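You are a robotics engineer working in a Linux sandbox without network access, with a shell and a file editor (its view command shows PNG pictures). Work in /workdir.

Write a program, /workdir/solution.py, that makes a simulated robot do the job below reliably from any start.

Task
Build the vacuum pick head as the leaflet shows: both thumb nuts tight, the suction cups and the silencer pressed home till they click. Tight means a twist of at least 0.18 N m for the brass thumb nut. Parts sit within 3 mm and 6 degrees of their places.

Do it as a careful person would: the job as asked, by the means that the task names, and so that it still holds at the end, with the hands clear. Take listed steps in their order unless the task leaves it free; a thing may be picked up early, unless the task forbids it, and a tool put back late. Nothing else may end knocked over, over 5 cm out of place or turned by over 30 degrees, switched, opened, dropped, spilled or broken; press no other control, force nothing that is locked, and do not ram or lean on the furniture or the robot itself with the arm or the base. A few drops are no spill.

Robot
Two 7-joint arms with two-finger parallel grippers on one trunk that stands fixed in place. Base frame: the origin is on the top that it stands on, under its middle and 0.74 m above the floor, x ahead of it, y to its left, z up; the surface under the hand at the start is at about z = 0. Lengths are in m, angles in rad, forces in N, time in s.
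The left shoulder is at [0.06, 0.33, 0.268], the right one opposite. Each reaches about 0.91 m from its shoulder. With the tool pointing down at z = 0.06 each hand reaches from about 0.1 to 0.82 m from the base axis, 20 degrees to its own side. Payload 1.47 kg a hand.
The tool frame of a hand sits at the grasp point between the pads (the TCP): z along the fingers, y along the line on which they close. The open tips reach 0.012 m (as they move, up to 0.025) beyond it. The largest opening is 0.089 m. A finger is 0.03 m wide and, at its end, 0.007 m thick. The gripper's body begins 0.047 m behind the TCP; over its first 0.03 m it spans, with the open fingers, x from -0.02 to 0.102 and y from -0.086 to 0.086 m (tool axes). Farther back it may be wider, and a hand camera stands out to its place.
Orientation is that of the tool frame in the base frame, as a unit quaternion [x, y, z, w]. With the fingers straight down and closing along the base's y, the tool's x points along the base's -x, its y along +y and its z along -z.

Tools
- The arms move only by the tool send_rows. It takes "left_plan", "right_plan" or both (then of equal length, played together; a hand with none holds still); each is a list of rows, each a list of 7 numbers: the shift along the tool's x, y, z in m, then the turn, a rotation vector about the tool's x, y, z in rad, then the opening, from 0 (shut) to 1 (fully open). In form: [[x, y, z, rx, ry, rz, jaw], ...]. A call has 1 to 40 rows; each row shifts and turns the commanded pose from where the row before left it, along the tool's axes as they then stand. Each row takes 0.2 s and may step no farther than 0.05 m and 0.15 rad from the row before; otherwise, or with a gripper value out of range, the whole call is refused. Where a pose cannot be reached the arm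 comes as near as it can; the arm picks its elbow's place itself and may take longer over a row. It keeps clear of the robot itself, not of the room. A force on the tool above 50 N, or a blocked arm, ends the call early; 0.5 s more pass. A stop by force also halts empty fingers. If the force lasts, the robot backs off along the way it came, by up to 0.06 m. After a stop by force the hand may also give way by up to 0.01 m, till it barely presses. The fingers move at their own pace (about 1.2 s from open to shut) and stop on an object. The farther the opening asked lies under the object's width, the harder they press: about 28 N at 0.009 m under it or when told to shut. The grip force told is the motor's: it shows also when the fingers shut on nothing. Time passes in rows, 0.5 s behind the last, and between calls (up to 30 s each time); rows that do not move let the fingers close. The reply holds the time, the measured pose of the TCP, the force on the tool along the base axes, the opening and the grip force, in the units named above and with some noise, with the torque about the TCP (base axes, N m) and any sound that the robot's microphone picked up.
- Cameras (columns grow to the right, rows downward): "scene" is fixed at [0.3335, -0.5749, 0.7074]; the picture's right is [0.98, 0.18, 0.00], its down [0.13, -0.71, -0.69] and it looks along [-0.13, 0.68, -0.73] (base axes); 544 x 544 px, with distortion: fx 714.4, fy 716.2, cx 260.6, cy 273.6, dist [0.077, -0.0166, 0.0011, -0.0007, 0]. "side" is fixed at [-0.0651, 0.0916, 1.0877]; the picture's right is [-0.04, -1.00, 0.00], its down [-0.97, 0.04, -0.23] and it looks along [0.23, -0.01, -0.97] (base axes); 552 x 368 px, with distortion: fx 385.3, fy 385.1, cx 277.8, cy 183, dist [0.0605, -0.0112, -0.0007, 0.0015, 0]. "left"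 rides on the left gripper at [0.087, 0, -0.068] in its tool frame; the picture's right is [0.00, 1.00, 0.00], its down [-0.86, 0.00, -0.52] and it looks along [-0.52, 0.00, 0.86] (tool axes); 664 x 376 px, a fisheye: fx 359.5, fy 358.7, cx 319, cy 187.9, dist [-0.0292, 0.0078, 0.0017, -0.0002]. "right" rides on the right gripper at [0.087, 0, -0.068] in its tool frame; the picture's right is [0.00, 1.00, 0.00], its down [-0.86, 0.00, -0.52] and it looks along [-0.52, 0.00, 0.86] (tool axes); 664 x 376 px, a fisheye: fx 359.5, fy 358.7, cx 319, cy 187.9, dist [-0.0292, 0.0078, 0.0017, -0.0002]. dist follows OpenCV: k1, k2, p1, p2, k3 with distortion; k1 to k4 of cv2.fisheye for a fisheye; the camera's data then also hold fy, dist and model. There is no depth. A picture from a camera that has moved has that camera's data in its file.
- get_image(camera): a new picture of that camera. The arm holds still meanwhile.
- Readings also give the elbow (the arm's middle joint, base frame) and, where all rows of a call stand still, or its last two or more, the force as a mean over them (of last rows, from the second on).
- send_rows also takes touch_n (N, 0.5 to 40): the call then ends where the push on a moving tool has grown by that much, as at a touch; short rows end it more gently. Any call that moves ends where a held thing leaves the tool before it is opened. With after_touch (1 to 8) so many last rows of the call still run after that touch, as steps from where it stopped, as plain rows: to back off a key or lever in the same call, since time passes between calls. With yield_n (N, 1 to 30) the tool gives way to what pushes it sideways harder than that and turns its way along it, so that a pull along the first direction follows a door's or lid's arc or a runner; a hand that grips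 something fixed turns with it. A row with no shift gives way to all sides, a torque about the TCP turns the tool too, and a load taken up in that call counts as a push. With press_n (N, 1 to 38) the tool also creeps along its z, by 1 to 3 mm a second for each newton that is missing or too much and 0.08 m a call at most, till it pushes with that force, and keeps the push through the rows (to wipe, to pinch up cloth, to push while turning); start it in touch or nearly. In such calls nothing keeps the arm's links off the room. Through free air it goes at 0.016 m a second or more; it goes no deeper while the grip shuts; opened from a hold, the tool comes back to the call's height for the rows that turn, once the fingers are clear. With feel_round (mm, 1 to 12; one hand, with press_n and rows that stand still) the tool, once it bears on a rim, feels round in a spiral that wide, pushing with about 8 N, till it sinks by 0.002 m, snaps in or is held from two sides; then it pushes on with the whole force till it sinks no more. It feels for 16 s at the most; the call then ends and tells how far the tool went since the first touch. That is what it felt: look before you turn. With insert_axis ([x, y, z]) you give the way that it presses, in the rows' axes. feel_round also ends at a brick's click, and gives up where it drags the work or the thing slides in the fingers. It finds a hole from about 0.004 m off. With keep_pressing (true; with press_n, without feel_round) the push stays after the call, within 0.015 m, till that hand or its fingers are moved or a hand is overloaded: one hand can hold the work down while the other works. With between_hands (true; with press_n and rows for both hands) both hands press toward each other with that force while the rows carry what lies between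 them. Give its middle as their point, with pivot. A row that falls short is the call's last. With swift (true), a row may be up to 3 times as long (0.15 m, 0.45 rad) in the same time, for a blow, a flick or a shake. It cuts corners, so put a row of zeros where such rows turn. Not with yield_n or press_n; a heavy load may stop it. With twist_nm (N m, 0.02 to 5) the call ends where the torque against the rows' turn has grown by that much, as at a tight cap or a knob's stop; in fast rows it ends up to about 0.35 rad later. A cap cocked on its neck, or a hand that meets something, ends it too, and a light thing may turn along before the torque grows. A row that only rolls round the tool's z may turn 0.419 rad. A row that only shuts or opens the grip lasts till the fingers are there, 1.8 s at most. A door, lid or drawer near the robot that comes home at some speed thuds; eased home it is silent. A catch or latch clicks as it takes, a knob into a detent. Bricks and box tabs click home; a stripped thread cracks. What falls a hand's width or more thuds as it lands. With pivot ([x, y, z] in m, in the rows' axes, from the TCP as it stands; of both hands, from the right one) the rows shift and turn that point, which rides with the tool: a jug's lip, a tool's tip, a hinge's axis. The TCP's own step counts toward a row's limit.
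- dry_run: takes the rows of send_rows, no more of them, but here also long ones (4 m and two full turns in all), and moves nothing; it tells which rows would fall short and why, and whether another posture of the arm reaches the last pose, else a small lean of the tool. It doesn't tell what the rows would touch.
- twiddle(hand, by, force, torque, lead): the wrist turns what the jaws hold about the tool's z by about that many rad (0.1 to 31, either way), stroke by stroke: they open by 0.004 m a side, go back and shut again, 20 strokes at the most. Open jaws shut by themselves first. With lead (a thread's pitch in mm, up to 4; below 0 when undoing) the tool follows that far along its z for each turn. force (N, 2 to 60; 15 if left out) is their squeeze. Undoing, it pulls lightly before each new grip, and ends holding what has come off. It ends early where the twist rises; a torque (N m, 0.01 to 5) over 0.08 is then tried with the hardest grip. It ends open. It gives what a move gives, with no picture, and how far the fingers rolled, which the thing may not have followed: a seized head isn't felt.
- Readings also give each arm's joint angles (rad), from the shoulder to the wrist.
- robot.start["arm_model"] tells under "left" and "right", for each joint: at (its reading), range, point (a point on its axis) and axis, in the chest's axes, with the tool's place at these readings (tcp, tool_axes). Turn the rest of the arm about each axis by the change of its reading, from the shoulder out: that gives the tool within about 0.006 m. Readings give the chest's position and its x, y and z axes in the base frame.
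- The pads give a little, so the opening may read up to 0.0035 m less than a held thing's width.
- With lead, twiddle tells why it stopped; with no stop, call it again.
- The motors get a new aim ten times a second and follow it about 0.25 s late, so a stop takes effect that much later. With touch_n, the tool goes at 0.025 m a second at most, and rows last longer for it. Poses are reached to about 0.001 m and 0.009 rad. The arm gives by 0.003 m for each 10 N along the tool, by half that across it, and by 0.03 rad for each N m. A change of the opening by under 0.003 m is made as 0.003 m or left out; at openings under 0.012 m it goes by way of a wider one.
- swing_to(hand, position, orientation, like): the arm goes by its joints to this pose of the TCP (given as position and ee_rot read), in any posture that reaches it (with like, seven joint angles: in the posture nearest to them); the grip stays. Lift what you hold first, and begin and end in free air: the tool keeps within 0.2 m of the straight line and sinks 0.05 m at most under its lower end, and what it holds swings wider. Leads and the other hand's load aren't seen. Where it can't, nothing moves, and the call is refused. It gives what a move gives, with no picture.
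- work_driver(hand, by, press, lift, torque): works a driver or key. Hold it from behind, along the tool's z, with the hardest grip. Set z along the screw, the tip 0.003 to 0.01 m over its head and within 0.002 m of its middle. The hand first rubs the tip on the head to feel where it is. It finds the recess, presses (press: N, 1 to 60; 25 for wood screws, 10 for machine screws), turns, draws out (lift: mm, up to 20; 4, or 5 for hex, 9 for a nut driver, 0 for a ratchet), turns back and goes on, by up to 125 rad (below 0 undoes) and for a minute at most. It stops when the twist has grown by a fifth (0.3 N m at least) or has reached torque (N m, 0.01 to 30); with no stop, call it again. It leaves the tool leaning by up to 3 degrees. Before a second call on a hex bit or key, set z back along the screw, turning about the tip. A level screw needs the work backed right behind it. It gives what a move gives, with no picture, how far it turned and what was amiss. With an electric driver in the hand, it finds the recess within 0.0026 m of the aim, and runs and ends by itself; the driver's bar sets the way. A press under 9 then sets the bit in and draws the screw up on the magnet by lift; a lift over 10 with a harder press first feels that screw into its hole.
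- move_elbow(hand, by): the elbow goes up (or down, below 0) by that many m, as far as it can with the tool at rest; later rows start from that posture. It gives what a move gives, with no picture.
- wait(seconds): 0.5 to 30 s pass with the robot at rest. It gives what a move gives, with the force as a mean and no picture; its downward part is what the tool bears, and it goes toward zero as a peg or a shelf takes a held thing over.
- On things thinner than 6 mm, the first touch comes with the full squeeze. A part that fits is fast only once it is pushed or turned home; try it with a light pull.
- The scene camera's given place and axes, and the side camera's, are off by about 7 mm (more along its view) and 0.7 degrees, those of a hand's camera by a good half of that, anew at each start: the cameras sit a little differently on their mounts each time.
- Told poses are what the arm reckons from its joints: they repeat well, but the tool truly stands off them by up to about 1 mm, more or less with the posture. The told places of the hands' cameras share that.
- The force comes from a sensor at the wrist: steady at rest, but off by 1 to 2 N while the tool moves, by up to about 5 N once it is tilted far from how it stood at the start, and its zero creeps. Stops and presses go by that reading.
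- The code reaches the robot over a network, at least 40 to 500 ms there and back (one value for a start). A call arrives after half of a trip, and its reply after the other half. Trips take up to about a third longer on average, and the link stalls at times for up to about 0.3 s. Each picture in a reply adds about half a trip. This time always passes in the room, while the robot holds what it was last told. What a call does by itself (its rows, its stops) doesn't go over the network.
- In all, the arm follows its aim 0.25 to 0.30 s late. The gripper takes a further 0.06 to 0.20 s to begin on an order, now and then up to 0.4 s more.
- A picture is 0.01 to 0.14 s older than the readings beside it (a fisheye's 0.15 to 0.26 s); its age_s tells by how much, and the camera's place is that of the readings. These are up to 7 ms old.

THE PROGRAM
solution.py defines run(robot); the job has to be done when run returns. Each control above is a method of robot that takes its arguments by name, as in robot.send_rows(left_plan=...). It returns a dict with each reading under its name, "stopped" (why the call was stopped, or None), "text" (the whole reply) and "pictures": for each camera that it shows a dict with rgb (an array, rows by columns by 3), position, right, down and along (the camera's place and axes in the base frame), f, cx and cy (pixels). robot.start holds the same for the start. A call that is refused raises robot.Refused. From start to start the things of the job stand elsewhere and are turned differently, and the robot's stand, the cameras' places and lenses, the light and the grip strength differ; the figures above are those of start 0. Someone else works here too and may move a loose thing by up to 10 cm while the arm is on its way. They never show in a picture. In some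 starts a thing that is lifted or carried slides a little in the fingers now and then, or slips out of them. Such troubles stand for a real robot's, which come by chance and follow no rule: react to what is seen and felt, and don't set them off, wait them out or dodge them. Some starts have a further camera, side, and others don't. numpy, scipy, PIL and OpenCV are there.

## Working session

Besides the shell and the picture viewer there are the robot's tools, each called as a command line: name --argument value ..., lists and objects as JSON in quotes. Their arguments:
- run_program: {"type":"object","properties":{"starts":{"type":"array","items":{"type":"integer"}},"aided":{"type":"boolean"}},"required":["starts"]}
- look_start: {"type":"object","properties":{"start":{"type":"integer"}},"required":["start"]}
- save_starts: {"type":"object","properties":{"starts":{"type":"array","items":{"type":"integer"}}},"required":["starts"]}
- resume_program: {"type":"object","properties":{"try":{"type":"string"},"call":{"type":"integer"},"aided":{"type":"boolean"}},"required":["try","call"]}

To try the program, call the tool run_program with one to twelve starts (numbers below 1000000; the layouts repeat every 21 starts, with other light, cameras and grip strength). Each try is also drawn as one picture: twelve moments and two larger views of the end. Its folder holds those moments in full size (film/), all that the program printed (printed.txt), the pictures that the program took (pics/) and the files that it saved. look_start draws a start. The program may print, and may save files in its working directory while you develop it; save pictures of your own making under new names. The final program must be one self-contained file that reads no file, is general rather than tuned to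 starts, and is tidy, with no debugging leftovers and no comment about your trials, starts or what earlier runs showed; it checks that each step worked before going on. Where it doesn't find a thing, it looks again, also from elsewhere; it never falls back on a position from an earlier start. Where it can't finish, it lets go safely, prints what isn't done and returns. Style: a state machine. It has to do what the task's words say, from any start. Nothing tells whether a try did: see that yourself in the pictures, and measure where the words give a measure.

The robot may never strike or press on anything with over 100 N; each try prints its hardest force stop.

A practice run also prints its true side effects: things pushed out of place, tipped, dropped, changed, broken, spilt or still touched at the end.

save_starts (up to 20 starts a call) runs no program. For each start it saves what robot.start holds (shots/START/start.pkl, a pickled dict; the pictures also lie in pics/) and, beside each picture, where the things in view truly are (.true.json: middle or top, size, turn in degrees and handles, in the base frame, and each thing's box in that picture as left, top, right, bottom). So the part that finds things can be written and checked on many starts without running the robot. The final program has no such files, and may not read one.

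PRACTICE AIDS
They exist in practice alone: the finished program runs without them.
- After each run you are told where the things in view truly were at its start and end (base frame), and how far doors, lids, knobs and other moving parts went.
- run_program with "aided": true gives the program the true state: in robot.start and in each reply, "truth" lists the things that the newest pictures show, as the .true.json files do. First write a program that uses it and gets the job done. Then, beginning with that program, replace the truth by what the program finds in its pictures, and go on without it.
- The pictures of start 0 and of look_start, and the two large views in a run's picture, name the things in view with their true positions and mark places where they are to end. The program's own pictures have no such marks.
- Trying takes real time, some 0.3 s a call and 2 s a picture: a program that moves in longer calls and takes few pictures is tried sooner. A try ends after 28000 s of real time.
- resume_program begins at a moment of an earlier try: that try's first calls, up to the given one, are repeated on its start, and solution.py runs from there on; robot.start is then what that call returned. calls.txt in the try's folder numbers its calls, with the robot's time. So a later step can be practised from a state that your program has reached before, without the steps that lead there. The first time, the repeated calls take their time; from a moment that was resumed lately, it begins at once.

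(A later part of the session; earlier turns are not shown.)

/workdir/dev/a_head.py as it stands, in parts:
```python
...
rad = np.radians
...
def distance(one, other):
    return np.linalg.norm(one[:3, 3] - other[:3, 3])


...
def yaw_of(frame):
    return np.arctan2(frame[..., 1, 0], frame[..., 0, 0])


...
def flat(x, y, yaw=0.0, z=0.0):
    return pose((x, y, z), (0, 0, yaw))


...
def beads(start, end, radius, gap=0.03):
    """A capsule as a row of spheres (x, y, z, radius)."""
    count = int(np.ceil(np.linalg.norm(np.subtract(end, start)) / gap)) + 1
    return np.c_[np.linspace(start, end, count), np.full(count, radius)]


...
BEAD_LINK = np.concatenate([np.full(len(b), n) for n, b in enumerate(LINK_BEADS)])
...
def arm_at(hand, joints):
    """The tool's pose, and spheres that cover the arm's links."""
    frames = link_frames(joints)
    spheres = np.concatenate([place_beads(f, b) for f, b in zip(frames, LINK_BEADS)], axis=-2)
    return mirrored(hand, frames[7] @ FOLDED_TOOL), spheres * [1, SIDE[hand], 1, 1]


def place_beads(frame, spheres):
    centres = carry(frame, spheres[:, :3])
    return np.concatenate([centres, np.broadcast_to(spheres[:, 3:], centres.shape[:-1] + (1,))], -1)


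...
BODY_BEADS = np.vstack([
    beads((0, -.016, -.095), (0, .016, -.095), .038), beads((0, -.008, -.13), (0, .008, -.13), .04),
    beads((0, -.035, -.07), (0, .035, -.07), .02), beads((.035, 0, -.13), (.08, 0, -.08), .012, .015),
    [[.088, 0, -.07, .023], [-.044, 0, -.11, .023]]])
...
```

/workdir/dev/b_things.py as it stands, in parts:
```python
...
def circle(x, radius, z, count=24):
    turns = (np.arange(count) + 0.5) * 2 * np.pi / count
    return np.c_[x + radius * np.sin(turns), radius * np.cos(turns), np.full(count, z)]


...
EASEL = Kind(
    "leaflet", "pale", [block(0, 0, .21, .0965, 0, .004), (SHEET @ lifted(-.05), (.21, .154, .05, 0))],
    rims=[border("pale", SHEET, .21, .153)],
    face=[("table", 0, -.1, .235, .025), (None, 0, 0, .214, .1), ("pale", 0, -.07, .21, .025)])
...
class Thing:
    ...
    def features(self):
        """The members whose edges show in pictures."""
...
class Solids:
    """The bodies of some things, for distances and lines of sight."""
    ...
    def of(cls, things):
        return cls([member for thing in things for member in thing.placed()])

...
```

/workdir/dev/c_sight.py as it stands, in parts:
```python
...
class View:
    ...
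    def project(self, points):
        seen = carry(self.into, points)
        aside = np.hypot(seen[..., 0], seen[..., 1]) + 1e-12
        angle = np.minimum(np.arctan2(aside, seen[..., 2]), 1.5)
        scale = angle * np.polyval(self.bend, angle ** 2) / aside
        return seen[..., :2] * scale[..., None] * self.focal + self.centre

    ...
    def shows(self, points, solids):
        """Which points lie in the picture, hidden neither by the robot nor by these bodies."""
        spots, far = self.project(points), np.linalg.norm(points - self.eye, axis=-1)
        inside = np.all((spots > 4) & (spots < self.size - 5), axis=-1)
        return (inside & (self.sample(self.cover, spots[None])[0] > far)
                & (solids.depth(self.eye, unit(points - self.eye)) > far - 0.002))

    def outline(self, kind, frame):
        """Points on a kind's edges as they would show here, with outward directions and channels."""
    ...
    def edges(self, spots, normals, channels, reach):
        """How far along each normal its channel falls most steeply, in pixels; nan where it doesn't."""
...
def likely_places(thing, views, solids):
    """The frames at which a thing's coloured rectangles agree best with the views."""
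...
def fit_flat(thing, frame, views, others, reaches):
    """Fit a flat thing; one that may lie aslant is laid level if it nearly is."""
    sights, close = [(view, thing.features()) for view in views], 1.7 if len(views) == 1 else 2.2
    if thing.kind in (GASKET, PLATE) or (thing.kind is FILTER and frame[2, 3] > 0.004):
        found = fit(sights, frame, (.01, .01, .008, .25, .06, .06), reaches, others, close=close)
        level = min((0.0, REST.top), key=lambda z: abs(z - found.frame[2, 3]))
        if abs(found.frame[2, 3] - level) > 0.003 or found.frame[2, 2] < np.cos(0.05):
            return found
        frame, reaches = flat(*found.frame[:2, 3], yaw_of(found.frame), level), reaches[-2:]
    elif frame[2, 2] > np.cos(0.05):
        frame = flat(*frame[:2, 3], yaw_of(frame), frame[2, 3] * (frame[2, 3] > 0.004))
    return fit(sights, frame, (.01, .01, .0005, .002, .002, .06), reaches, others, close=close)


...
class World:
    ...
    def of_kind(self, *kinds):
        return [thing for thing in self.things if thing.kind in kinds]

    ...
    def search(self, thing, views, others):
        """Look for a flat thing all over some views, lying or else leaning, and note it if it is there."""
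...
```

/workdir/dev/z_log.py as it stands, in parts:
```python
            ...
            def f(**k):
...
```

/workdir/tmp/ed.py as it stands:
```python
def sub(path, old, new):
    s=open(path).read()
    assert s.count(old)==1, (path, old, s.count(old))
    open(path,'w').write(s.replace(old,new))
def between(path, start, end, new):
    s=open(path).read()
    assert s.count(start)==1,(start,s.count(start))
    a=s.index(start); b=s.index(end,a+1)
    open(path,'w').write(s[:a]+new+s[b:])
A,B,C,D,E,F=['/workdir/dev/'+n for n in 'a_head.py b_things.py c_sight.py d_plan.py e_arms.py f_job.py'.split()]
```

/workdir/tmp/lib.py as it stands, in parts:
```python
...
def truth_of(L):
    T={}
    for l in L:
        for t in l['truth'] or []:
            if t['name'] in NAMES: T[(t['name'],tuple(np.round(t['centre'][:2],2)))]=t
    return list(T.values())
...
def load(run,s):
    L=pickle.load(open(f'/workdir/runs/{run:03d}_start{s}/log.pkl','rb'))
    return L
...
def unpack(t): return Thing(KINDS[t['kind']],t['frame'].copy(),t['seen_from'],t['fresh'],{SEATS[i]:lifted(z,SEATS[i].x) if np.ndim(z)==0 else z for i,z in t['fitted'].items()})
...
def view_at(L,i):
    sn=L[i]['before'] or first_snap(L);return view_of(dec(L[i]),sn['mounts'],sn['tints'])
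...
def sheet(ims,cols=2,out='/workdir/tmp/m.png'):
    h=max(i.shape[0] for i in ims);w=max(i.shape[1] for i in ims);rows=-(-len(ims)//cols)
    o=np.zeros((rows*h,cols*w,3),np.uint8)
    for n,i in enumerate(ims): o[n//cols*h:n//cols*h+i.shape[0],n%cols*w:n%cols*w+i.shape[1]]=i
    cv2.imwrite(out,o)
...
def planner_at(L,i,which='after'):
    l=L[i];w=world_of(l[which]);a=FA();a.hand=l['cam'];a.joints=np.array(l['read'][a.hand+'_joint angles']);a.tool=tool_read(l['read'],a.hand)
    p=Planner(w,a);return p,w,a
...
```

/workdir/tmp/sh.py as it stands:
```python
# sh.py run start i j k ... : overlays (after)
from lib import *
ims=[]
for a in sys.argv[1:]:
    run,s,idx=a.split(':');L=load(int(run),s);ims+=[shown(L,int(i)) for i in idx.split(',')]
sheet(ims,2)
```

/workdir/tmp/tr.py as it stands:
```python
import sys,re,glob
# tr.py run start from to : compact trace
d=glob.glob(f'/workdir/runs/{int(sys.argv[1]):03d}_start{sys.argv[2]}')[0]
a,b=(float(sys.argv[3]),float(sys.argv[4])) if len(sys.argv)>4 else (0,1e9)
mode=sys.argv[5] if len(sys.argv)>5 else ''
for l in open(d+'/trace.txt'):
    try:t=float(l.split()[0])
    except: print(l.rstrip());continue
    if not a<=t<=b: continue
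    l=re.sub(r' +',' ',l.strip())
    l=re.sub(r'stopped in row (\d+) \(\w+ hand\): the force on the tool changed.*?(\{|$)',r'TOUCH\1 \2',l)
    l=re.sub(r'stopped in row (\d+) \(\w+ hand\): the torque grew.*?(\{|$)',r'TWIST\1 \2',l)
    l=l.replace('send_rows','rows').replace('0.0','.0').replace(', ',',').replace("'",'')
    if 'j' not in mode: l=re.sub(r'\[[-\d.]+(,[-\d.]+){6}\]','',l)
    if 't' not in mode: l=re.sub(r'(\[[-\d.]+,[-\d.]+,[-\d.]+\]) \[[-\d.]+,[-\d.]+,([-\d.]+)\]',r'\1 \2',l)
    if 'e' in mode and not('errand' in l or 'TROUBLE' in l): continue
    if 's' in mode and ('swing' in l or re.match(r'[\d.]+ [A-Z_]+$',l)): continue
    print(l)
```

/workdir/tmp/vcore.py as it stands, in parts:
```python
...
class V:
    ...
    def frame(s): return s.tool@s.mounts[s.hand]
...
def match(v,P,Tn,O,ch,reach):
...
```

View /workdir/tmp/m.png

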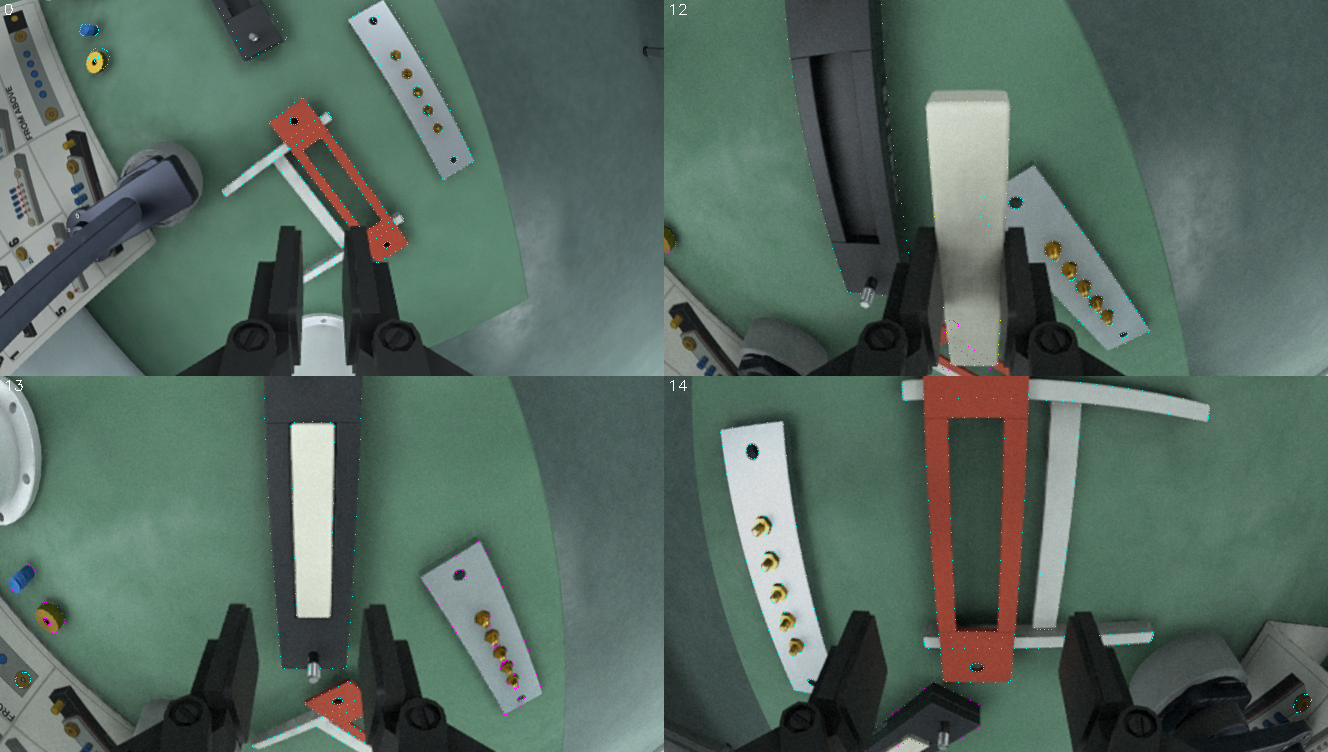

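```bash
cd /workdir/tmp && export OMP_NUM_THREADS=1 && cat > t82.py <<'EOF'
# easel regression: t82.py part nparts
from lib import *
import json
dirs=sorted(d for d in glob.glob('/workdir/runs/0*_start*') if os.path.exists(d+'/log.pkl') and int(d.split('/')[-1][:3])>=11)
seen=set()
for d in dirs:
    run,s=d.split('/')[-1].split('_start')
    if s in seen: continue
    try:
        L=load(int(run),s);k=next(i for i,l in enumerate(L) if l['before'])
        if k<8: continue
    except Exception as x: continue
    seen.add(s)
    if len(seen)%int(sys.argv[2])!=int(sys.argv[1]): continue
    T=[t for t in truth_of(L) if 'leaf' in t['name']]
    if len(sys.argv)>3 and T and T[0]['centre'][0]>0: continue
    views=[view_at(L,i) for i in range(k-8,k)];th=Thing(EASEL,np.eye(4));no=Solids([])
    fits=sorted((fit_flat(th,f,views,no,(12,8,4,3)) for f in likely_places(th,views,no)),key=lambda f:-f.quality*(f.shown>.2))
    o=f"{run} {s} L{int(s)%21} "
    if T:
        c=T[0]['centre'];r=fit_flat(th,flat(*c[:2],rad(T[0]['yaw'])),views,no,(12,8,4,3))
        o+=f"true {c[:2]} {T[0]['yaw']} q{r.quality:.2f} s{r.shown:.2f} | "
        e=np.linalg.norm(fits[0].frame[:2,3]-c[:2]);o+=f"best q{fits[0].quality:.2f} s{fits[0].shown:.2f} e{1e3*e:.0f} "
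        o+=f"wrong {max([f.quality for f in fits if np.linalg.norm(f.frame[:2,3]-c[:2])>.03 and f.shown>.2],default=0):.2f}"
    else: o+=f"no truth {fits[0].frame[:2,3].round(3)} q{fits[0].quality:.2f}"
    print(o,flush=True)
EOF
(python t82.py 0 2 > r0.txt 2>&1 & python t82.py 1 2 > r1.txt 2>&1; wait); cat r0.txt r1.txt | sort -k3,3V | cut -c1-120
```

```text
011 0 L0 true [0.482, 0.109] -94.0 q0.65 s2.56 | best q0.64 s2.55 e2 wrong 0.14
018 105 L0 true [0.482, 0.109] -94.0 q0.80 s2.56 | best q0.79 s2.56 e3 wrong 0.14
028 147 L0 true [0.482, 0.109] -94.0 q0.98 s2.52 | best q0.97 s2.52 e2 wrong 0.38
030 168 L0 true [0.482, 0.109] -94.0 q0.98 s2.59 | best q0.98 s2.59 e1 wrong 0.20
012 1 L1 true [0.516, -0.243] -93.0 q0.95 s2.39 | best q0.92 s2.39 e2 wrong 0.16
018 106 L1 true [0.516, -0.243] -93.0 q0.91 s2.36 | best q0.91 s2.37 e1 wrong 0.16
028 148 L1 true [0.516, -0.243] -93.0 q0.90 s2.43 | best q0.90 s2.44 e2 wrong 0.20
030 169 L1 true [0.516, -0.243] -93.0 q0.89 s2.43 | best q0.90 s2.43 e0 wrong 0.15
012 2 L2 true [0.453, 0.262] -78.0 q0.86 s2.62 | best q0.84 s2.60 e2 wrong 0.16
018 107 L2 true [0.453, 0.262] -78.0 q0.77 s2.51 | best q0.76 s2.50 e3 wrong 0.18
028 149 L2 true [0.453, 0.262] -78.0 q0.76 s2.48 | best q0.76 s2.46 e1 wrong 0.24
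030 170 L2 true [0.453, 0.262] -78.0 q0.81 s2.61 | best q0.80 s2.58 e1 wrong 0.17
012 3 L3 true [0.53, 0.207] -98.0 q0.86 s2.29 | best q0.87 s2.28 e1 wrong 0.21
018 108 L3 true [0.529, 0.207] -98.0 q0.85 s2.22 | best q0.85 s2.21 e1 wrong 0.36
028 150 L3 true [0.53, 0.207] -98.0 q0.82 s2.34 | best q0.84 s2.33 e3 wrong 0.22
012 4 L4 true [0.489, 0.2] -87.0 q0.79 s2.45 | best q0.79 s2.46 e1 wrong 0.18
018 109 L4 true [0.489, 0.2] -87.0 q0.90 s2.44 | best q0.90 s2.45 e1 wrong 0.20
028 151 L4 true [0.489, 0.2] -87.0 q0.91 s2.50 | best q0.91 s2.50 e2 wrong 0.20
012 5 L5 true [-0.176, 0.167] 85.0 q0.95 s0.86 | best q0.95 s0.86 e1 wrong 0.16
023 131 L5 true [-0.176, 0.167] 85.0 q0.95 s0.86 | best q0.95 s0.86 e1 wrong 0.17
028 152 L5 true [-0.176, 0.167] 85.0 q0.91 s0.84 | best q0.91 s0.84 e1 wrong 0.17
015 6 L6 true [-0.184, -0.136] 87.0 q0.97 s1.04 | best q0.98 s1.03 e1 wrong 0.20
023 132 L6 true [-0.184, -0.136] 87.0 q0.74 s0.96 | best q0.74 s0.96 e1 wrong 0.22
028 153 L6 true [-0.184, -0.136] 87.0 q0.99 s0.96 | best q0.99 s0.97 e1 wrong 0.26
015 7 L7 true [0.515, -0.228] -82.0 q0.87 s2.57 | best q0.87 s2.57 e2 wrong 0.15
023 133 L7 true [0.515, -0.228] -82.0 q0.90 s2.60 | best q0.89 s2.60 e1 wrong 0.18
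028 154 L7 true [0.515, -0.228] -82.0 q0.93 s2.57 | best q0.93 s2.57 e1 wrong 0.11
011 8 L8 true [0.486, 0.135] -97.0 q0.86 s2.64 | best q0.86 s2.65 e1 wrong 0.14
018 113 L8 true [0.486, 0.136] -97.0 q0.86 s2.56 | best q0.85 s2.57 e1 wrong 0.20
028 155 L8 true [0.486, 0.135] -97.0 q0.84 s2.61 | best q0.84 s2.62 e1 wrong 0.09
015 9 L9 true [0.496, 0.334] -86.0 q0.90 s2.10 | best q0.90 s2.11 e1 wrong 0.16
018 114 L9 true [0.496, 0.334] -86.0 q0.87 s2.12 | best q0.87 s2.13 e1 wrong 0.16
023 135 L9 true [0.496, 0.334] -86.0 q0.59 s2.22 | best q0.60 s2.23 e1 wrong 0.24
028 156 L9 true [0.496, 0.334] -86.0 q0.89 s2.15 | best q0.89 s2.15 e2 wrong 0.14
011 10 L10 true [-0.132, -0.284] 83.0 q0.83 s0.85 | best q0.84 s0.86 e1 wrong 0.24
023 136 L10 true [-0.132, -0.284] 83.0 q0.94 s0.86 | best q0.94 s0.86 e1 wrong 0.21
027 31 L10 true [-0.132, -0.284] 83.0 q0.83 s0.87 | best q0.74 s0.87 e1 wrong 0.18
028 157 L10 true [-0.132, -0.284] 83.0 q0.91 s0.85 | best q0.91 s0.85 e1 wrong 0.31
011 11 L11 true [0.507, 0.345] -103.0 q0.88 s2.13 | best q0.88 s2.12 e1 wrong 0.19
018 116 L11 true [0.507, 0.345] -103.0 q0.94 s2.11 | best q0.92 s2.10 e2 wrong 0.15
026 32 L11 true [0.507, 0.345] -103.0 q0.77 s2.14 | best q0.81 s2.13 e0 wrong 0.16
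028 158 L11 true [0.507, 0.345] -103.0 q0.86 s2.16 | best q0.89 s2.16 e2 wrong 0.11
012 12 L12 true [-0.15, 0.383] 94.0 q0.93 s0.80 | best q0.93 s0.80 e1 wrong 0.14
023 138 L12 true [-0.15, 0.383] 94.0 q0.91 s0.80 | best q0.91 s0.80 e1 wrong 0.18
030 159 L12 true [-0.15, 0.383] 94.0 q0.90 s0.80 | best q0.91 s0.79 e1 wrong 0.26
012 13 L13 true [0.468, -0.187] -90.0 q0.90 s2.69 | best q0.91 s2.69 e2 wrong 0.15
018 118 L13 true [0.468, -0.187] -90.0 q0.89 s2.68 | best q0.89 s2.68 e1 wrong 0.22
030 160 L13 true [0.468, -0.187] -90.0 q0.65 s2.63 | best q0.65 s2.63 e1 wrong 0.14
015 14 L14 true [-0.169, -0.303] 86.0 q0.78 s0.94 | best q0.78 s0.93 e1 wrong 0.22
023 140 L14 true [-0.169, -0.303] 86.0 q0.87 s0.95 | best q0.88 s0.95 e1 wrong 0.19
030 161 L14 true [-0.168, -0.303] 86.0 q0.85 s0.96 | best q0.85 s0.96 e1 wrong 0.21
015 15 L15 true [0.503, -0.035] -80.0 q0.90 s2.48 | best q0.88 s2.48 e1 wrong 0.13
023 141 L15 true [0.503, -0.035] -80.0 q0.98 s2.57 | best q0.98 s2.57 e1 wrong 0.14
030 162 L15 true [0.503, -0.035] -80.0 q0.89 s2.57 | best q0.89 s2.57 e2 wrong 0.15
011 16 L16 true [0.429, -0.135] -103.0 q0.69 s2.87 | best q0.71 s2.87 e1 wrong 0.16
018 121 L16 true [0.431, -0.135] -103.0 q0.72 s2.88 | best q0.74 s2.88 e4 wrong 0.17
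030 163 L16 true [0.433, -0.136] -104.0 q0.88 s2.81 | best q0.88 s2.81 e5 wrong 0.16
015 17 L17 true [0.404, 0.306] -90.0 q0.93 s2.67 | best q0.93 s2.67 e2 wrong 0.36
018 122 L17 true [0.404, 0.306] -90.0 q0.81 s2.58 | best q0.81 s2.58 e3 wrong 0.17
023 143 L17 true [0.404, 0.306] -90.0 q0.81 s2.64 | best q0.81 s2.65 e3 wrong 0.29
030 164 L17 true [0.404, 0.306] -90.0 q0.78 s2.55 | best q0.77 s2.56 e3 wrong 0.26
015 18 L18 true [0.47, 0.156] -94.0 q0.87 s2.61 | best q0.88 s2.61 e3 wrong 0.20
023 144 L18 true [0.47, 0.157] -94.0 q0.94 s2.70 | best q0.94 s2.70 e3 wrong 0.15
030 165 L18 true [0.47, 0.157] -94.0 q0.77 s2.65 | best q0.75 s2.65 e2 wrong 0.18
015 19 L19 true [-0.163, 0.142] 90.0 q0.88 s0.81 | best q0.86 s0.81 e2 wrong 0.20
018 124 L19 true [-0.163, 0.142] 90.0 q0.96 s0.86 | best q0.96 s0.86 e1 wrong 0.26
023 145 L19 true [-0.163, 0.142] 90.0 q0.90 s0.77 | best q0.90 s0.77 e1 wrong 0.21
030 166 L19 true [-0.163, 0.142] 90.0 q0.45 s0.84 | best q0.45 s0.84 e2 wrong 0.21
015 20 L20 true [0.515, 0.168] -89.0 q0.73 s2.38 | best q0.74 s2.37 e2 wrong 0.16
023 146 L20 true [0.515, 0.168] -89.0 q0.88 s2.44 | best q0.88 s2.43 e1 wrong 0.15
030 167 L20 true [0.515, 0.168] -89.0 q0.85 s2.39 | best q0.86 s2.39 e2 wrong 0.14
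```

```bash
cd /workdir/tmp && export OMP_NUM_THREADS=1 && python - <<'EOF'
from lib import *
ims=[]
for run,s in((30,166),(23,135)):
    L=load(run,s);k=next(i for i,l in enumerate(L) if l['before']);views=[view_at(L,i) for i in range(k-8,k)];th=Thing(EASEL,np.eye(4));no=Solids([])
    T=[t for t in truth_of(L) if 'leaf' in t['name']][0]
    r=fit_flat(th,flat(*T['centre'][:2],rad(T['yaw'])),views,no,(12,8,4,3))
    rows=[]
    for v in views:
        p,n,c=v.outline(EASEL,r.frame);ok=v.shows(p,no)
        if ok.sum()<8: continue
        sp=v.project(p);e=v.edges(sp,n,c,3);im=v.raw[...,::-1].copy()
        for u,x in zip(sp[ok],e[ok]): cv2.circle(im,tuple(u.round().astype(int)),2,(0,255,0) if abs(x)<2.2 else (0,0,255),-1)
        rows.append((ok.sum(),im))
    ims+=[im for _,im in sorted(rows,key=lambda r:-r[0])[:2]]
sheet(ims)
EOF
```

```text
(no output)
```

View /workdir/tmp/m.png

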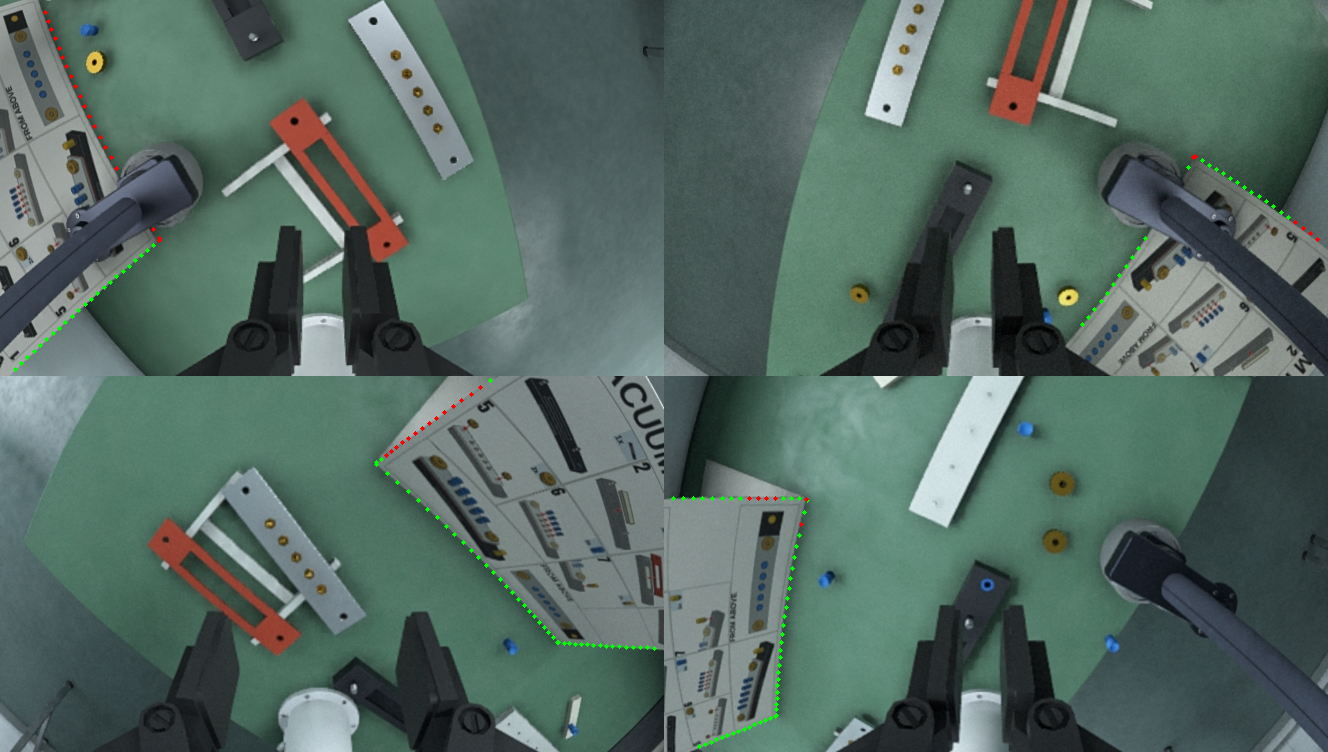

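```bash
cd /workdir/tmp && export OMP_NUM_THREADS=1 && cat > p.py <<'EOF'
from ed import *
sub(C,"""    sights, close = [(view, thing.features()) for view in views], 1.7 if len(views) == 1 else 2.2
""","""    sights, close = [(view, thing.features()) for view in views], 1.7 if len(views) == 1 else 2.2
    if thing.kind is EASEL:
        reaches, close = [max(reach, 6) for reach in reaches], 4.0
""")
EOF
python p.py; (python t82.py 0 2 > r0.txt 2>&1 & python t82.py 1 2 > r1.txt 2>&1; wait); cat r0.txt r1.txt | python -c "
import sys,re
R=[(l.split()[1],float(re.search(r'best q(\S+)',l)[1]),int(re.search(r' e(\d+)',l)[1]),float(l.split()[-1])) for l in sys.stdin]
print(sorted(R,key=lambda r:r[1])[:8]);print(sorted(R,key=lambda r:-r[2])[:6]);print(sorted(R,key=lambda r:-r[3])[:6])"
```

```text
[('135', 0.63, 1, 0.33), ('160', 0.78, 1, 0.24), ('14', 0.82, 1, 0.31), ('122', 0.83, 3, 0.25), ('161', 0.84, 0, 0.31), ('143', 0.88, 3, 0.32), ('149', 0.89, 1, 0.24), ('165', 0.89, 2, 0.22)]
[('163', 0.96, 5, 0.24), ('121', 0.89, 4, 0.26), ('105', 0.98, 3, 0.17), ('107', 0.93, 3, 0.22), ('122', 0.83, 3, 0.25), ('143', 0.88, 3, 0.32)]
[('153', 0.98, 1, 0.46), ('147', 0.99, 2, 0.43), ('157', 0.98, 1, 0.4), ('108', 0.92, 1, 0.4), ('17', 0.96, 2, 0.36), ('2', 0.94, 3, 0.35)]
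```

```bash
cd /workdir/tmp && export OMP_NUM_THREADS=1 && python - <<'EOF'
from lib import *
for run,s in((30,163),(18,121)):
    L=load(run,s);last=None
    for i,l in enumerate(L):
        for t in l['truth'] or []:
            if 'leaf' in t['name'] and (t['centre'],t['yaw'])!=last: last=(t['centre'],t['yaw']);print(s,i,l['read']['clock'],last)
EOF
```

```text
163 0 10.9 ([0.429, -0.135, 0.133], -103.0)
163 11 93.2 ([0.433, -0.136, 0.133], -104.0)
121 0 10.8 ([0.429, -0.135, 0.133], -103.0)
121 11 89.6 ([0.431, -0.135, 0.133], -103.0)
```

```bash
cd /workdir/tmp && export OMP_NUM_THREADS=1 && python tr.py 030 163 45 95 j | cut -c1-200; grep -n "swing\|rows" ../runs/030_start163/calls.txt | sed -n 20,22p; python sh.py 30:163:9,10,11,12
```

```text
56.2 swing_to r 0 [0.1333 -0.2193 0.1160] [-0.4,0.2,0.1] .03 .0139 [1.0,-0.8,.0,3.0,-.0,1.3,-.0]
58.1 rows r 1 [0.1327 -0.2190 0.1159] [-0.2,0.3,0.3] .03 .0888 [1.0,-0.8,.0,3.0,-.0,1.3,-.0]
59.2 picture 8
59.2 CHOOSE
59.2 SEARCH
61.9 swing_to r 0 [0.3901 -0.3309 0.3307] [-0.1,0.2,0.2] .01 .0888 [.0,-0.5,-.0,2.2,-.0,1.4,.0]
64.1 swing_to r 0 [0.2134 -0.7215 0.1169] [-0.1,0.2,0.1] .0 .0888 [-1.1,.0,-0.1,2.4,.0,0.8,-1.2]
65.2 picture 9
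65.2 CHOOSE
65.2 errand right manifold att 0 -> aside cost 5.1 open .055 lean 30 [0.1599 -0.2619 .0322] [0.3200 0.1600 .0000] cpu 1.4
65.2 APPROACH
69.3 swing_to r 0 [0.2718 -0.5826 0.3305] [-0.1,0.2,0.3] .01 .0888 [-0.9,-0.5,.0,2.2,.0,1.4,-.0]
73.2 swing_to r 0 [0.1594 -0.2421 0.1120] [-0.2,0.4,0.5] .01 .0888 [1.1,-0.7,0.1,3.0,-0.2,1.3,2.8]
74.7 rows r 1 [0.1594 -0.2421 0.1120] [-0.3,0.4,0.5] .01 .0548 [1.1,-0.7,0.1,3.0,-0.2,1.3,2.8]
75.8 picture 10
75.8 CHOOSE
75.8 errand right manifold att 0 -> aside cost 4.8 open .055 lean 30 [0.1595 -0.2613 .0323] [0.3200 0.1800 .0000] cpu 1.5
75.8 GRASP
80.1 rows r 4 [0.1589 -0.2515 .0498] [-0.2,0.6,0.5] .01 .0548 [1.0,-0.5,0.1,3.1,-0.2,1.0,2.8]
81.8 rows r 5 {touch_n: 4} [0.1593 -0.2615 .0320] [-0.4,0.2,0.3] .03 .0548 [1.0,-0.4,0.1,3.1,-0.3,0.9,2.8]
83.8 rows r 1 [0.1597 -0.2614 .0319] [-1.2,0.7,0.4] 0.28 .0479 [1.0,-0.4,0.1,3.1,-0.3,0.9,2.8]
85.6 rows r 6 [0.1722 -0.2409 0.1118] [.0,0.5,-6.2] .0 .0479 [1.0,-0.6,0.1,3.0,-0.2,1.3,2.7]
85.6 CARRY
87.9 swing_to r 0 [0.2158 -0.1748 0.1501] [.0,-0.5,-6.1] .02 .0479 [0.8,-0.9,.0,3.0,.0,1.1,1.6]
92.0 swing_to r 0 [0.3960 0.1558 0.1113] [-0.8,0.4,-5.9] -.08 .0479 [0.9,0.4,0.1,2.1,0.8,0.4,-1.3]
93.2 picture 11
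93.2 SET_DOWN
36:36 56.2 s swing_to
37:37 58.1 s send_rows
40:40 61.9 s swing_to
```

View /workdir/tmp/m.png

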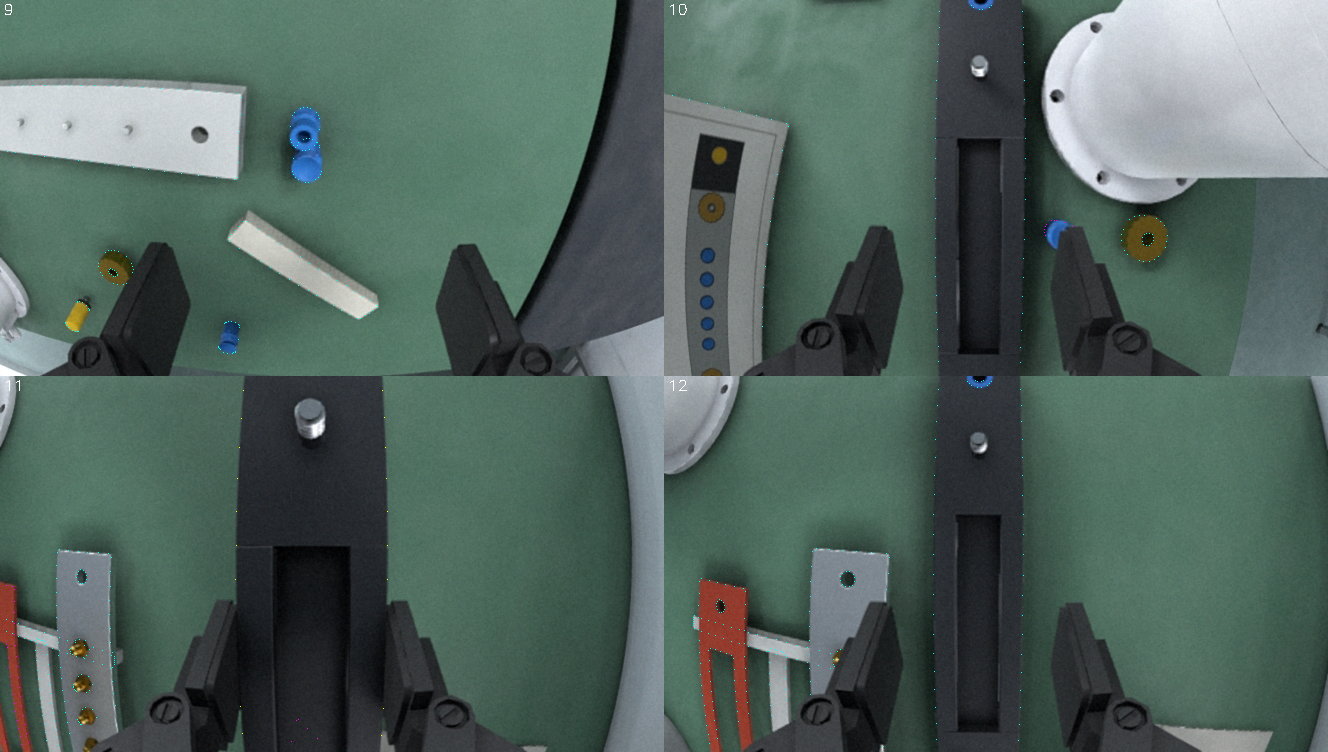

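```bash
cd /workdir/tmp && export OMP_NUM_THREADS=1 && sed -n 95,229p ../dev/a_head.py; python - <<'EOF'
from lib import *
L=load(30,163)
p,w,a=planner_at(L,10)
e=w.of_kind(EASEL)[0];print(e.frame[:3,3],np.degrees(yaw_of(e.frame)))
sn=L[11]['before'];load=place_beads(sn['hold'],unpack(sn['held']).beads())
import re
rows=[l for l in open('/workdir/runs/030_start163/trace.txt') if re.match(r'\s+(73.2|80.1|81.8|85.6|87.9|92.0)\s+(swing|send)',l)]
Q=[np.array(eval(re.findall(r'\[[^\]]*\]',l)[-1])) for l in rows]
Q[-1]=np.array(L[11]['read']['right_joint angles'])
S=Solids.of([e])
for q0,q1 in zip(Q,Q[1:]):
    way=np.linspace(q0,q1,30);tools,links=arm_at('right',way);o={}
    for n,B in {'load':place_beads(tools,load),'body':place_beads(tools,BODY_BEADS),**{f'L{n}':links[:,BEAD_LINK==n] for n in range(2,7)}}.items():
        d=(S.distance(B[...,:3],.2)-B[...,3]).min(axis=1);o[n]=(round(1e3*d.min()),int(d.argmin()))
    print(o)
EOF
```

```text
def tool_at(point, yaw, lean=0.0):
    """Tool pose with its x toward yaw; a positive lean tips its z that way too."""
    return shifted(about(2, yaw) @ POINTING_DOWN @ about(1, lean), point)


# -------------------------------------------------------------------- arms
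# The left arm mirrors the right one. Links are given for the folded right arm.

SHOULDER = np.array([0.06, -0.33, 0.268])
JOINT_POINTS = np.array([[0, 0, 0], [0, 0, 0], [0, 0, .293], [.0525, 0, .293],
                         [.13, 0, -.0495], [.13, 0, -.0495], [.206, 0, -.1465]])
JOINT_AXES = np.array([[0, 0, 1], [0, 1, 0], [0, 0, 1], [0, 1, 0],
                       [0, 0, -1], [0, 1, 0], [0, 0, -1]], float)
JOINT_ZERO = np.array([0, 0, 0, np.pi, 0, 0, 0])
FOLDED_TOOL = pose((.206, 0, -.2965)) @ POINTING_DOWN
WRIST_BACK, WRIST_OUT = 0.247, 0.076
UPPER_ARM, FOREARM = np.hypot(.0525, .293), np.hypot(.0775, .3425)
UPPER_BEND, FORE_BEND = np.arctan2(.0525, .293), np.arctan2(.0775, .3425)
LINKS = [(0, (0, 0, -.25), (0, 0, -.1), .048), (1, (0, 0, -.1), (0, 0, 0), .048),
         (1, (0, 0, 0), (0, .07, 0), .048), (2, (0, .08, 0), (0, .08, .118), .046),
         (2, (0, .08, .118), (0, 0, .118), .046), (2, (0, 0, .118), (0, 0, .2), .044),
         (3, (0, 0, .2), (.0525, 0, .293), .044), (4, (.0525, -.07, .293), (.13, -.07, .213), .042),
         (4, (.13, -.07, .213), (.13, 0, .15), .042), (5, (.13, 0, .15), (.13, .05, -.0495), .042),
         (6, (.13, 0, -.0495), (.206, 0, -.0495), .042), (6, (.206, 0, -.0495), (.206, 0, -.14), .041)]


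def beads(start, end, radius, gap=0.03):
    """A capsule as a row of spheres (x, y, z, radius)."""
    count = int(np.ceil(np.linalg.norm(np.subtract(end, start)) / gap)) + 1
    return np.c_[np.linspace(start, end, count), np.full(count, radius)]


LINK_BEADS = [np.vstack([beads(a, b, r) for n, a, b, r in LINKS if n == link]) for link in range(7)]
BEAD_LINK = np.concatenate([np.full(len(b), n) for n, b in enumerate(LINK_BEADS)])


def base_of(hand):
    return SHOULDER[:2] * [1, SIDE[hand]]


def mirrored(hand, tool):
    flip = np.array([1, SIDE[hand], 1, 1])
    return tool * flip * flip[:, None]


def link_frames(joints):
    """Poses of the right arm's links at these joint angles (one set or a stack)."""
    joints = np.asarray(joints, float) - JOINT_ZERO
    frames = [np.broadcast_to(pose(SHOULDER), joints.shape[:-1] + (4, 4))]
    for n, point in enumerate(JOINT_POINTS):
        frames.append(frames[-1] @ pose(point, joints[..., n, None] * JOINT_AXES[n]) @ pose(-point))
    return frames


def arm_at(hand, joints):
    """The tool's pose, and spheres that cover the arm's links."""
    frames = link_frames(joints)
    spheres = np.concatenate([place_beads(f, b) for f, b in zip(frames, LINK_BEADS)], axis=-2)
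    return mirrored(hand, frames[7] @ FOLDED_TOOL), spheres * [1, SIDE[hand], 1, 1]


def place_beads(frame, spheres):
    centres = carry(frame, spheres[:, :3])
    return np.concatenate([centres, np.broadcast_to(spheres[:, 3:], centres.shape[:-1] + (1,))], -1)


def posture(hand, tool):
    """Elbow-up joint angles for tool poses, and how far (rad) they stay from the joints' ends."""
    tool = mirrored(hand, tool)
    along = tool[..., :3, 2]
    head = tool[..., :3, 3] - WRIST_BACK * along - SHOULDER
    forearm = unit(head * [1, 1, 0]) - 0.5 * UP
    outward = np.zeros_like(head)
    for _ in range(14):
        aim = unit(forearm - dot(forearm, along)[..., None] * along)
        outward = unit(0.4 * outward + 0.6 * aim)
        wrist = head - WRIST_OUT * outward
        heading = unit(wrist * [1, 1, 0])
        reach = np.linalg.norm(wrist, axis=-1)
        at_shoulder = np.arccos(np.clip(
            (UPPER_ARM ** 2 + reach ** 2 - FOREARM ** 2) / (2 * UPPER_ARM * reach), -1, 1))
        at_elbow = np.arccos(np.clip(
            (UPPER_ARM ** 2 + FOREARM ** 2 - reach ** 2) / (2 * UPPER_ARM * FOREARM), -1, 1))
        q2 = np.arccos(wrist[..., 2] / reach) - at_shoulder - UPPER_BEND
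        q4 = np.pi - at_elbow + UPPER_BEND + FORE_BEND
        forearm = np.sin(q2 + q4)[..., None] * heading + np.cos(q2 + q4)[..., None] * UP
    across, hinge = np.cross(UP, heading), np.cross(outward, along)
    q1 = np.arctan2(heading[..., 1], heading[..., 0])
    q5 = np.arctan2(dot(np.cross(across, hinge), forearm), dot(across, hinge))
    q6 = np.arccos(np.clip(dot(forearm, along), -1, 1))
    q7 = np.arctan2(dot(np.cross(outward, tool[..., :3, 0]), along), dot(outward, tool[..., :3, 0]))
    room = np.min([2.6 - abs(q1), q2 + 1.9, 3.14 - q4, q4 - 0.75, 2.2 - abs(q5), q6 - 0.2,
                   3.0 - q6, 2.95 - abs(q7), 0.4 - 4 * np.linalg.norm(aim - outward, axis=-1)], axis=0)
    return np.stack([q1, q2, 0 * q1, q4, q5, q6, q7], -1), room


def around_base(hand, radius, heading, height, lean=0.0):
    """Tool pose at a heading from the arm's base (positive: inward), the camera on its far side."""
    point = SHOULDER * [1, 1, 0] + [radius * np.cos(heading), radius * np.sin(heading), height]
    return mirrored(hand, tool_at(point, heading, lean))


# -------------------------------------------------------------------- hand

WIDEST, HALF_FINGER = 0.0888, 0.015
BODY_BEADS = np.vstack([
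    beads((0, -.016, -.095), (0, .016, -.095), .038), beads((0, -.008, -.13), (0, .008, -.13), .04),
    beads((0, -.035, -.07), (0, .035, -.07), .02), beads((.035, 0, -.13), (.08, 0, -.08), .012, .015),
    [[.088, 0, -.07, .023], [-.044, 0, -.11, .023]]])
POST_BEADS = np.vstack([[[0, 0, .01, .047], [0, 0, .04, .045]],
                        beads((-.08, 0, .1), (.045, 0, .1), .024, .015),
                        beads((-.02, 0, .1), (-.15, 0, .7), .022, .025)])


def tip(opening):
    """How far the finger tips stand beyond the TCP."""
    return np.sqrt(0.055 ** 2 - (opening / 2 - 0.009) ** 2) - 0.0309


def finger_beads(opening):
    """Spheres that cover both fingers, in the tool's frame."""
    finger = [(x, .0035, -back, .0035) for x in np.linspace(-.0115, .0115, 5) for back in (.0035, .009, .015)]
    finger += [(x, .006, -back, .006) for x in (-.009, 0, .009) for back in (.024, .033, .042)]
    finger += [(-.005, .013, -.05, .012), (.005, .013, -.05, .012), (0, .022, -.067, .02)]
    finger = np.array(finger) + [0, opening / 2, tip(opening), 0]
    return np.vstack([finger, finger * [1, -1, 1, 1]])


def base_beads(hand):
    """Spheres that cover the flange and the plugs at an arm's foot."""
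    turns = np.linspace(0, 2 * np.pi, 24, endpoint=False)
    flange = np.c_[.053 * np.cos(turns), .053 * np.sin(turns), 0 * turns + .004, 0 * turns + .011]
    return np.vstack([flange, beads((-.05, 0, .03), (-.085, 0, .03), .025, .02)]) + [*base_of(hand), 0, 0]
[ 4.29710879e-01 -1.35247880e-01  2.39493688e-06] -103.06077099498778
{'load': (116, 24), 'body': (139, 29), 'L2': (154, 0), 'L3': (156, 0), 'L4': (158, 0), 'L5': (158, 0), 'L6': (158, 0)}
{'load': (98, 29), 'body': (127, 29), 'L2': (154, 0), 'L3': (156, 0), 'L4': (158, 0), 'L5': (158, 0), 'L6': (158, 0)}
{'load': (98, 0), 'body': (127, 0), 'L2': (154, 0), 'L3': (156, 0), 'L4': (158, 0), 'L5': (158, 0), 'L6': (158, 0)}
{'load': (38, 29), 'body': (116, 29), 'L2': (154, 0), 'L3': (156, 0), 'L4': (158, 0), 'L5': (158, 0), 'L6': (158, 0)}
{'load': (3, 29), 'body': (43, 29), 'L2': (154, 0), 'L3': (156, 0), 'L4': (158, 0), 'L5': (158, 0), 'L6': (72, 29)}
```

```bash
cd /workdir/tmp && export OMP_NUM_THREADS=1 && python tr.py 030 170 0 2000 e | cut -c1-170 | awk 'NR<=200' | grep -v "^$" | awk '{k=$3 $4 $5 $6 $7 $8 $9; if(k!=p || $2!="errand") print; p=k}' | head -70
```

```text
49.4 errand right manifold att 0 -> aside cost 3.7 open .064 lean 15 [0.1608 0.2309 .0303] [0.4400 -0.1600 .0000] cpu 1.0
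100.3 errand right filter att 0 -> filter in its pocket cost 3.1 open .038 lean -15 [0.1547 -0.1961 .0311] [0.4470 -0.1358 .0141] cpu 1.4
127.8 errand left gasket att 0 -> gasket over the studs cost 4.4 open .064 lean -15 [.0690 0.5257 .0345] [0.4468 -0.1359 .0235] cpu 1.6
170.1 errand left cup plate att 0 -> cup plate over the studs cost 2.7 open .064 lean -13 [0.1354 0.6005 .0314] [0.4464 -0.1342 .0277] cpu 0.9
222.9 errand left thumb nut att 0 -> thumb nut 1 tight cost 1.1 open .044 lean 0 [0.3774 -0.1056 .0319] [0.4701 -.0395 .0359] cpu 0.3
886.9 errand right thumb nut att 0 -> thumb nut 2 tight cost 3.8 open .044 lean 0 [.0363 0.1861 .0319] [0.4203 -0.2256 .0353] cpu 0.8
1003.4 errand right suction cup att 0 -> suction cup 1 clicked home cost 1.1 open .031 lean 0 [0.3379 -0.1910 .0361] [0.4571 -.0844 .0400] cpu 0.3
1155.0 TROUBLE GRASP a move was cut short
1158.9 errand right suction cup att 1 -> DRAG cost -2.2 open .030 lean -30 [.0365 0.2288 .0427] [.0409 0.1766 .0075] cpu 0.5
1223.0 errand left suction cup att 1 -> aside cost 11.5 open .031 lean -30 [.0291 0.1906 .0339] [0.3200 .0075 .0075] cpu 0.8
1245.8 errand left suction cup att 1 -> DRAG cost -2.1 open .030 lean -30 [.0178 0.2272 .0427] [.0245 0.1771 .0075] cpu 0.5
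1303.5 errand left suction cup att 1 -> aside cost 11.8 open .031 lean -30 [.0143 0.2486 .0294] [0.3200 .0325 .0075] cpu 0.8
1305.8 TROUBLE GRASP the arm cannot go all the way down
1308.4 errand left suction cup att 1 -> DRAG cost 1.1 open .030 lean -30 [.0038 0.2485 .0427] [.0214 0.1902 .0075] cpu 0.5
1313.2 errand left suction cup att 1 -> aside cost 15.8 open .022 lean -30 [.0150 0.2481 .0294] [0.3200 .0325 .0075] cpu 0.7
1318.3 errand left suction cup att 1 -> DRAG cost 1.2 open .030 lean -30 [.0039 0.2484 .0427] [.0216 0.1902 .0075] cpu 0.5
1323.3 errand left suction cup att 1 -> aside cost 15.6 open .022 lean -30 [.0145 0.2480 .0294] [0.3200 .0925 .0075] cpu 0.7
1328.7 errand left suction cup att 1 -> DRAG cost 1.2 open .030 lean -30 [.0042 0.2483 .0427] [.0218 0.1901 .0075] cpu 0.5
1333.8 errand left suction cup att 1 -> aside cost 15.2 open .031 lean -30 [.0151 0.2482 .0294] [0.3200 .0925 .0075] cpu 0.8
1338.8 errand left suction cup att 1 -> DRAG cost 1.2 open .030 lean -30 [.0042 0.2483 .0427] [.0219 0.1901 .0075] cpu 0.5
1343.5 errand left suction cup att 1 -> aside cost 15.2 open .031 lean -30 [.0149 0.2482 .0294] [0.3200 .0925 .0075] cpu 0.9
1343.5 TROUBLE APPROACH no grasp stands up to a closer look
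1347.2 errand left suction cup att 1 -> DRAG cost 1.1 open .030 lean -30 [.0045 0.2475 .0427] [.0227 0.1897 .0075] cpu 0.5
1349.7 TROUBLE DRAG the arm cannot go all the way down
1353.8 errand right suction cup att 1 -> DRAG cost 2.6 open .030 lean 60 [.0303 0.2370 .0397] [.0224 0.1897 .0075] cpu 0.5
1407.1 errand left suction cup att 1 -> DRAG cost 4.5 open .030 lean -30 [.0118 0.2412 .0427] [.0154 0.1908 .0075] cpu 0.5
1427.4 errand right suction cup att 1 -> DRAG cost 4.8 open .030 lean 60 [.0209 0.2364 .0397] [.0166 0.1905 .0075] cpu 0.5
1480.8 errand left suction cup att 1 -> DRAG cost 5.1 open .030 lean -30 [.0199 0.2406 .0427] [.0235 0.1903 .0075] cpu 0.4
1503.9 TROUBLE DRAG the arm cannot go all the way down
1513.3 TROUBLE INSPECT no way is found to bring a suction cup to its seat
1515.8 errand left suction cup att 1 -> DRAG cost 5.2 open .030 lean -30 [.0085 0.2428 .0427] [.0237 0.1905 .0075] cpu 1.1
1529.8 TROUBLE DRAG the arm cannot go all the way down
1533.9 errand right suction cup att 1 -> DRAG cost 6.1 open .030 lean 60 [.0274 0.2352 .0397] [.0233 0.1902 .0075] cpu 0.5
1581.5 errand left suction cup att 1 -> aside cost 13.1 open .031 lean -30 [.0246 0.2008 .0294] [0.3200 .0925 .0075] cpu 1.1
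1604.9 errand right suction cup att 1 -> DRAG cost 3.0 open .030 lean -30 [.0198 0.2431 .0427] [.0384 0.1997 .0075] cpu 0.5
1631.8 TROUBLE DRAG the arm cannot go all the way down
1640.2 TROUBLE INSPECT no way is found to bring a suction cup to its seat
1642.6 errand left suction cup att 1 -> aside cost 16.7 open .031 lean -30 [.0138 0.2517 .0294] [0.2721 0.1368 .0075] cpu 1.4
1662.6 TROUBLE GRASP the arm cannot go all the way down
1666.5 errand left suction cup att 1 -> DRAG cost 5.2 open .030 lean -30 [.0033 0.2491 .0427] [.0197 0.1936 .0075] cpu 0.6
1673.8 TROUBLE DRAG the arm cannot go all the way down
1691.4 TROUBLE INSPECT no way is found to bring a suction cup to its seat
1693.8 errand left suction cup att 1 -> DRAG cost 1.8 open .030 lean -30 [.0167 0.2427 .0427] [.0202 0.1931 .0075] cpu 1.2
1703.8 TROUBLE DRAG the arm cannot go all the way down
1707.9 errand right suction cup att 1 -> DRAG cost 4.1 open .030 lean 60 [.0281 0.2394 .0397] [.0204 0.1932 .0075] cpu 0.6
1759.7 errand left suction cup att 1 -> aside cost 14.9 open .031 lean -30 [.0226 0.2056 .0339] [0.3400 -.0125 .0075] cpu 1.3
1789.7 TROUBLE INSPECT no way is found to bring a suction cup to its seat
1792.0 errand right suction cup att 1 -> DRAG cost 4.4 open .030 lean 60 [.0259 0.2396 .0397] [.0184 0.1945 .0075] cpu 1.3
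1816.8 errand left suction cup att 1 -> aside cost 17.3 open .031 lean -30 [.0121 0.2530 .0294] [0.3200 .0925 .0075] cpu 1.0
1841.7 errand right suction cup att 1 -> DRAG cost 4.3 open .030 lean 60 [.0254 0.2396 .0397] [.0179 0.1946 .0075] cpu 0.6
1863.7 errand left suction cup att 1 -> aside cost 17.1 open .031 lean -30 [.0118 0.2529 .0294] [0.3200 .0925 .0075] cpu 1.0
1886.7 errand right suction cup att 1 -> DRAG cost 4.3 open .030 lean 60 [.0253 0.2394 .0397] [.0179 0.1944 .0075] cpu 0.6
1909.8 errand left suction cup att 1 -> aside cost 16.3 open .031 lean -30 [.0109 0.2540 .0294] [0.3200 .0925 .0075] cpu 1.2
1934.7 errand right suction cup att 1 -> DRAG cost 4.4 open .030 lean 60 [.0252 0.2395 .0397] [.0178 0.1946 .0075] cpu 0.6
1934.7 TROUBLE APPROACH no grasp stands up to a closer look
```

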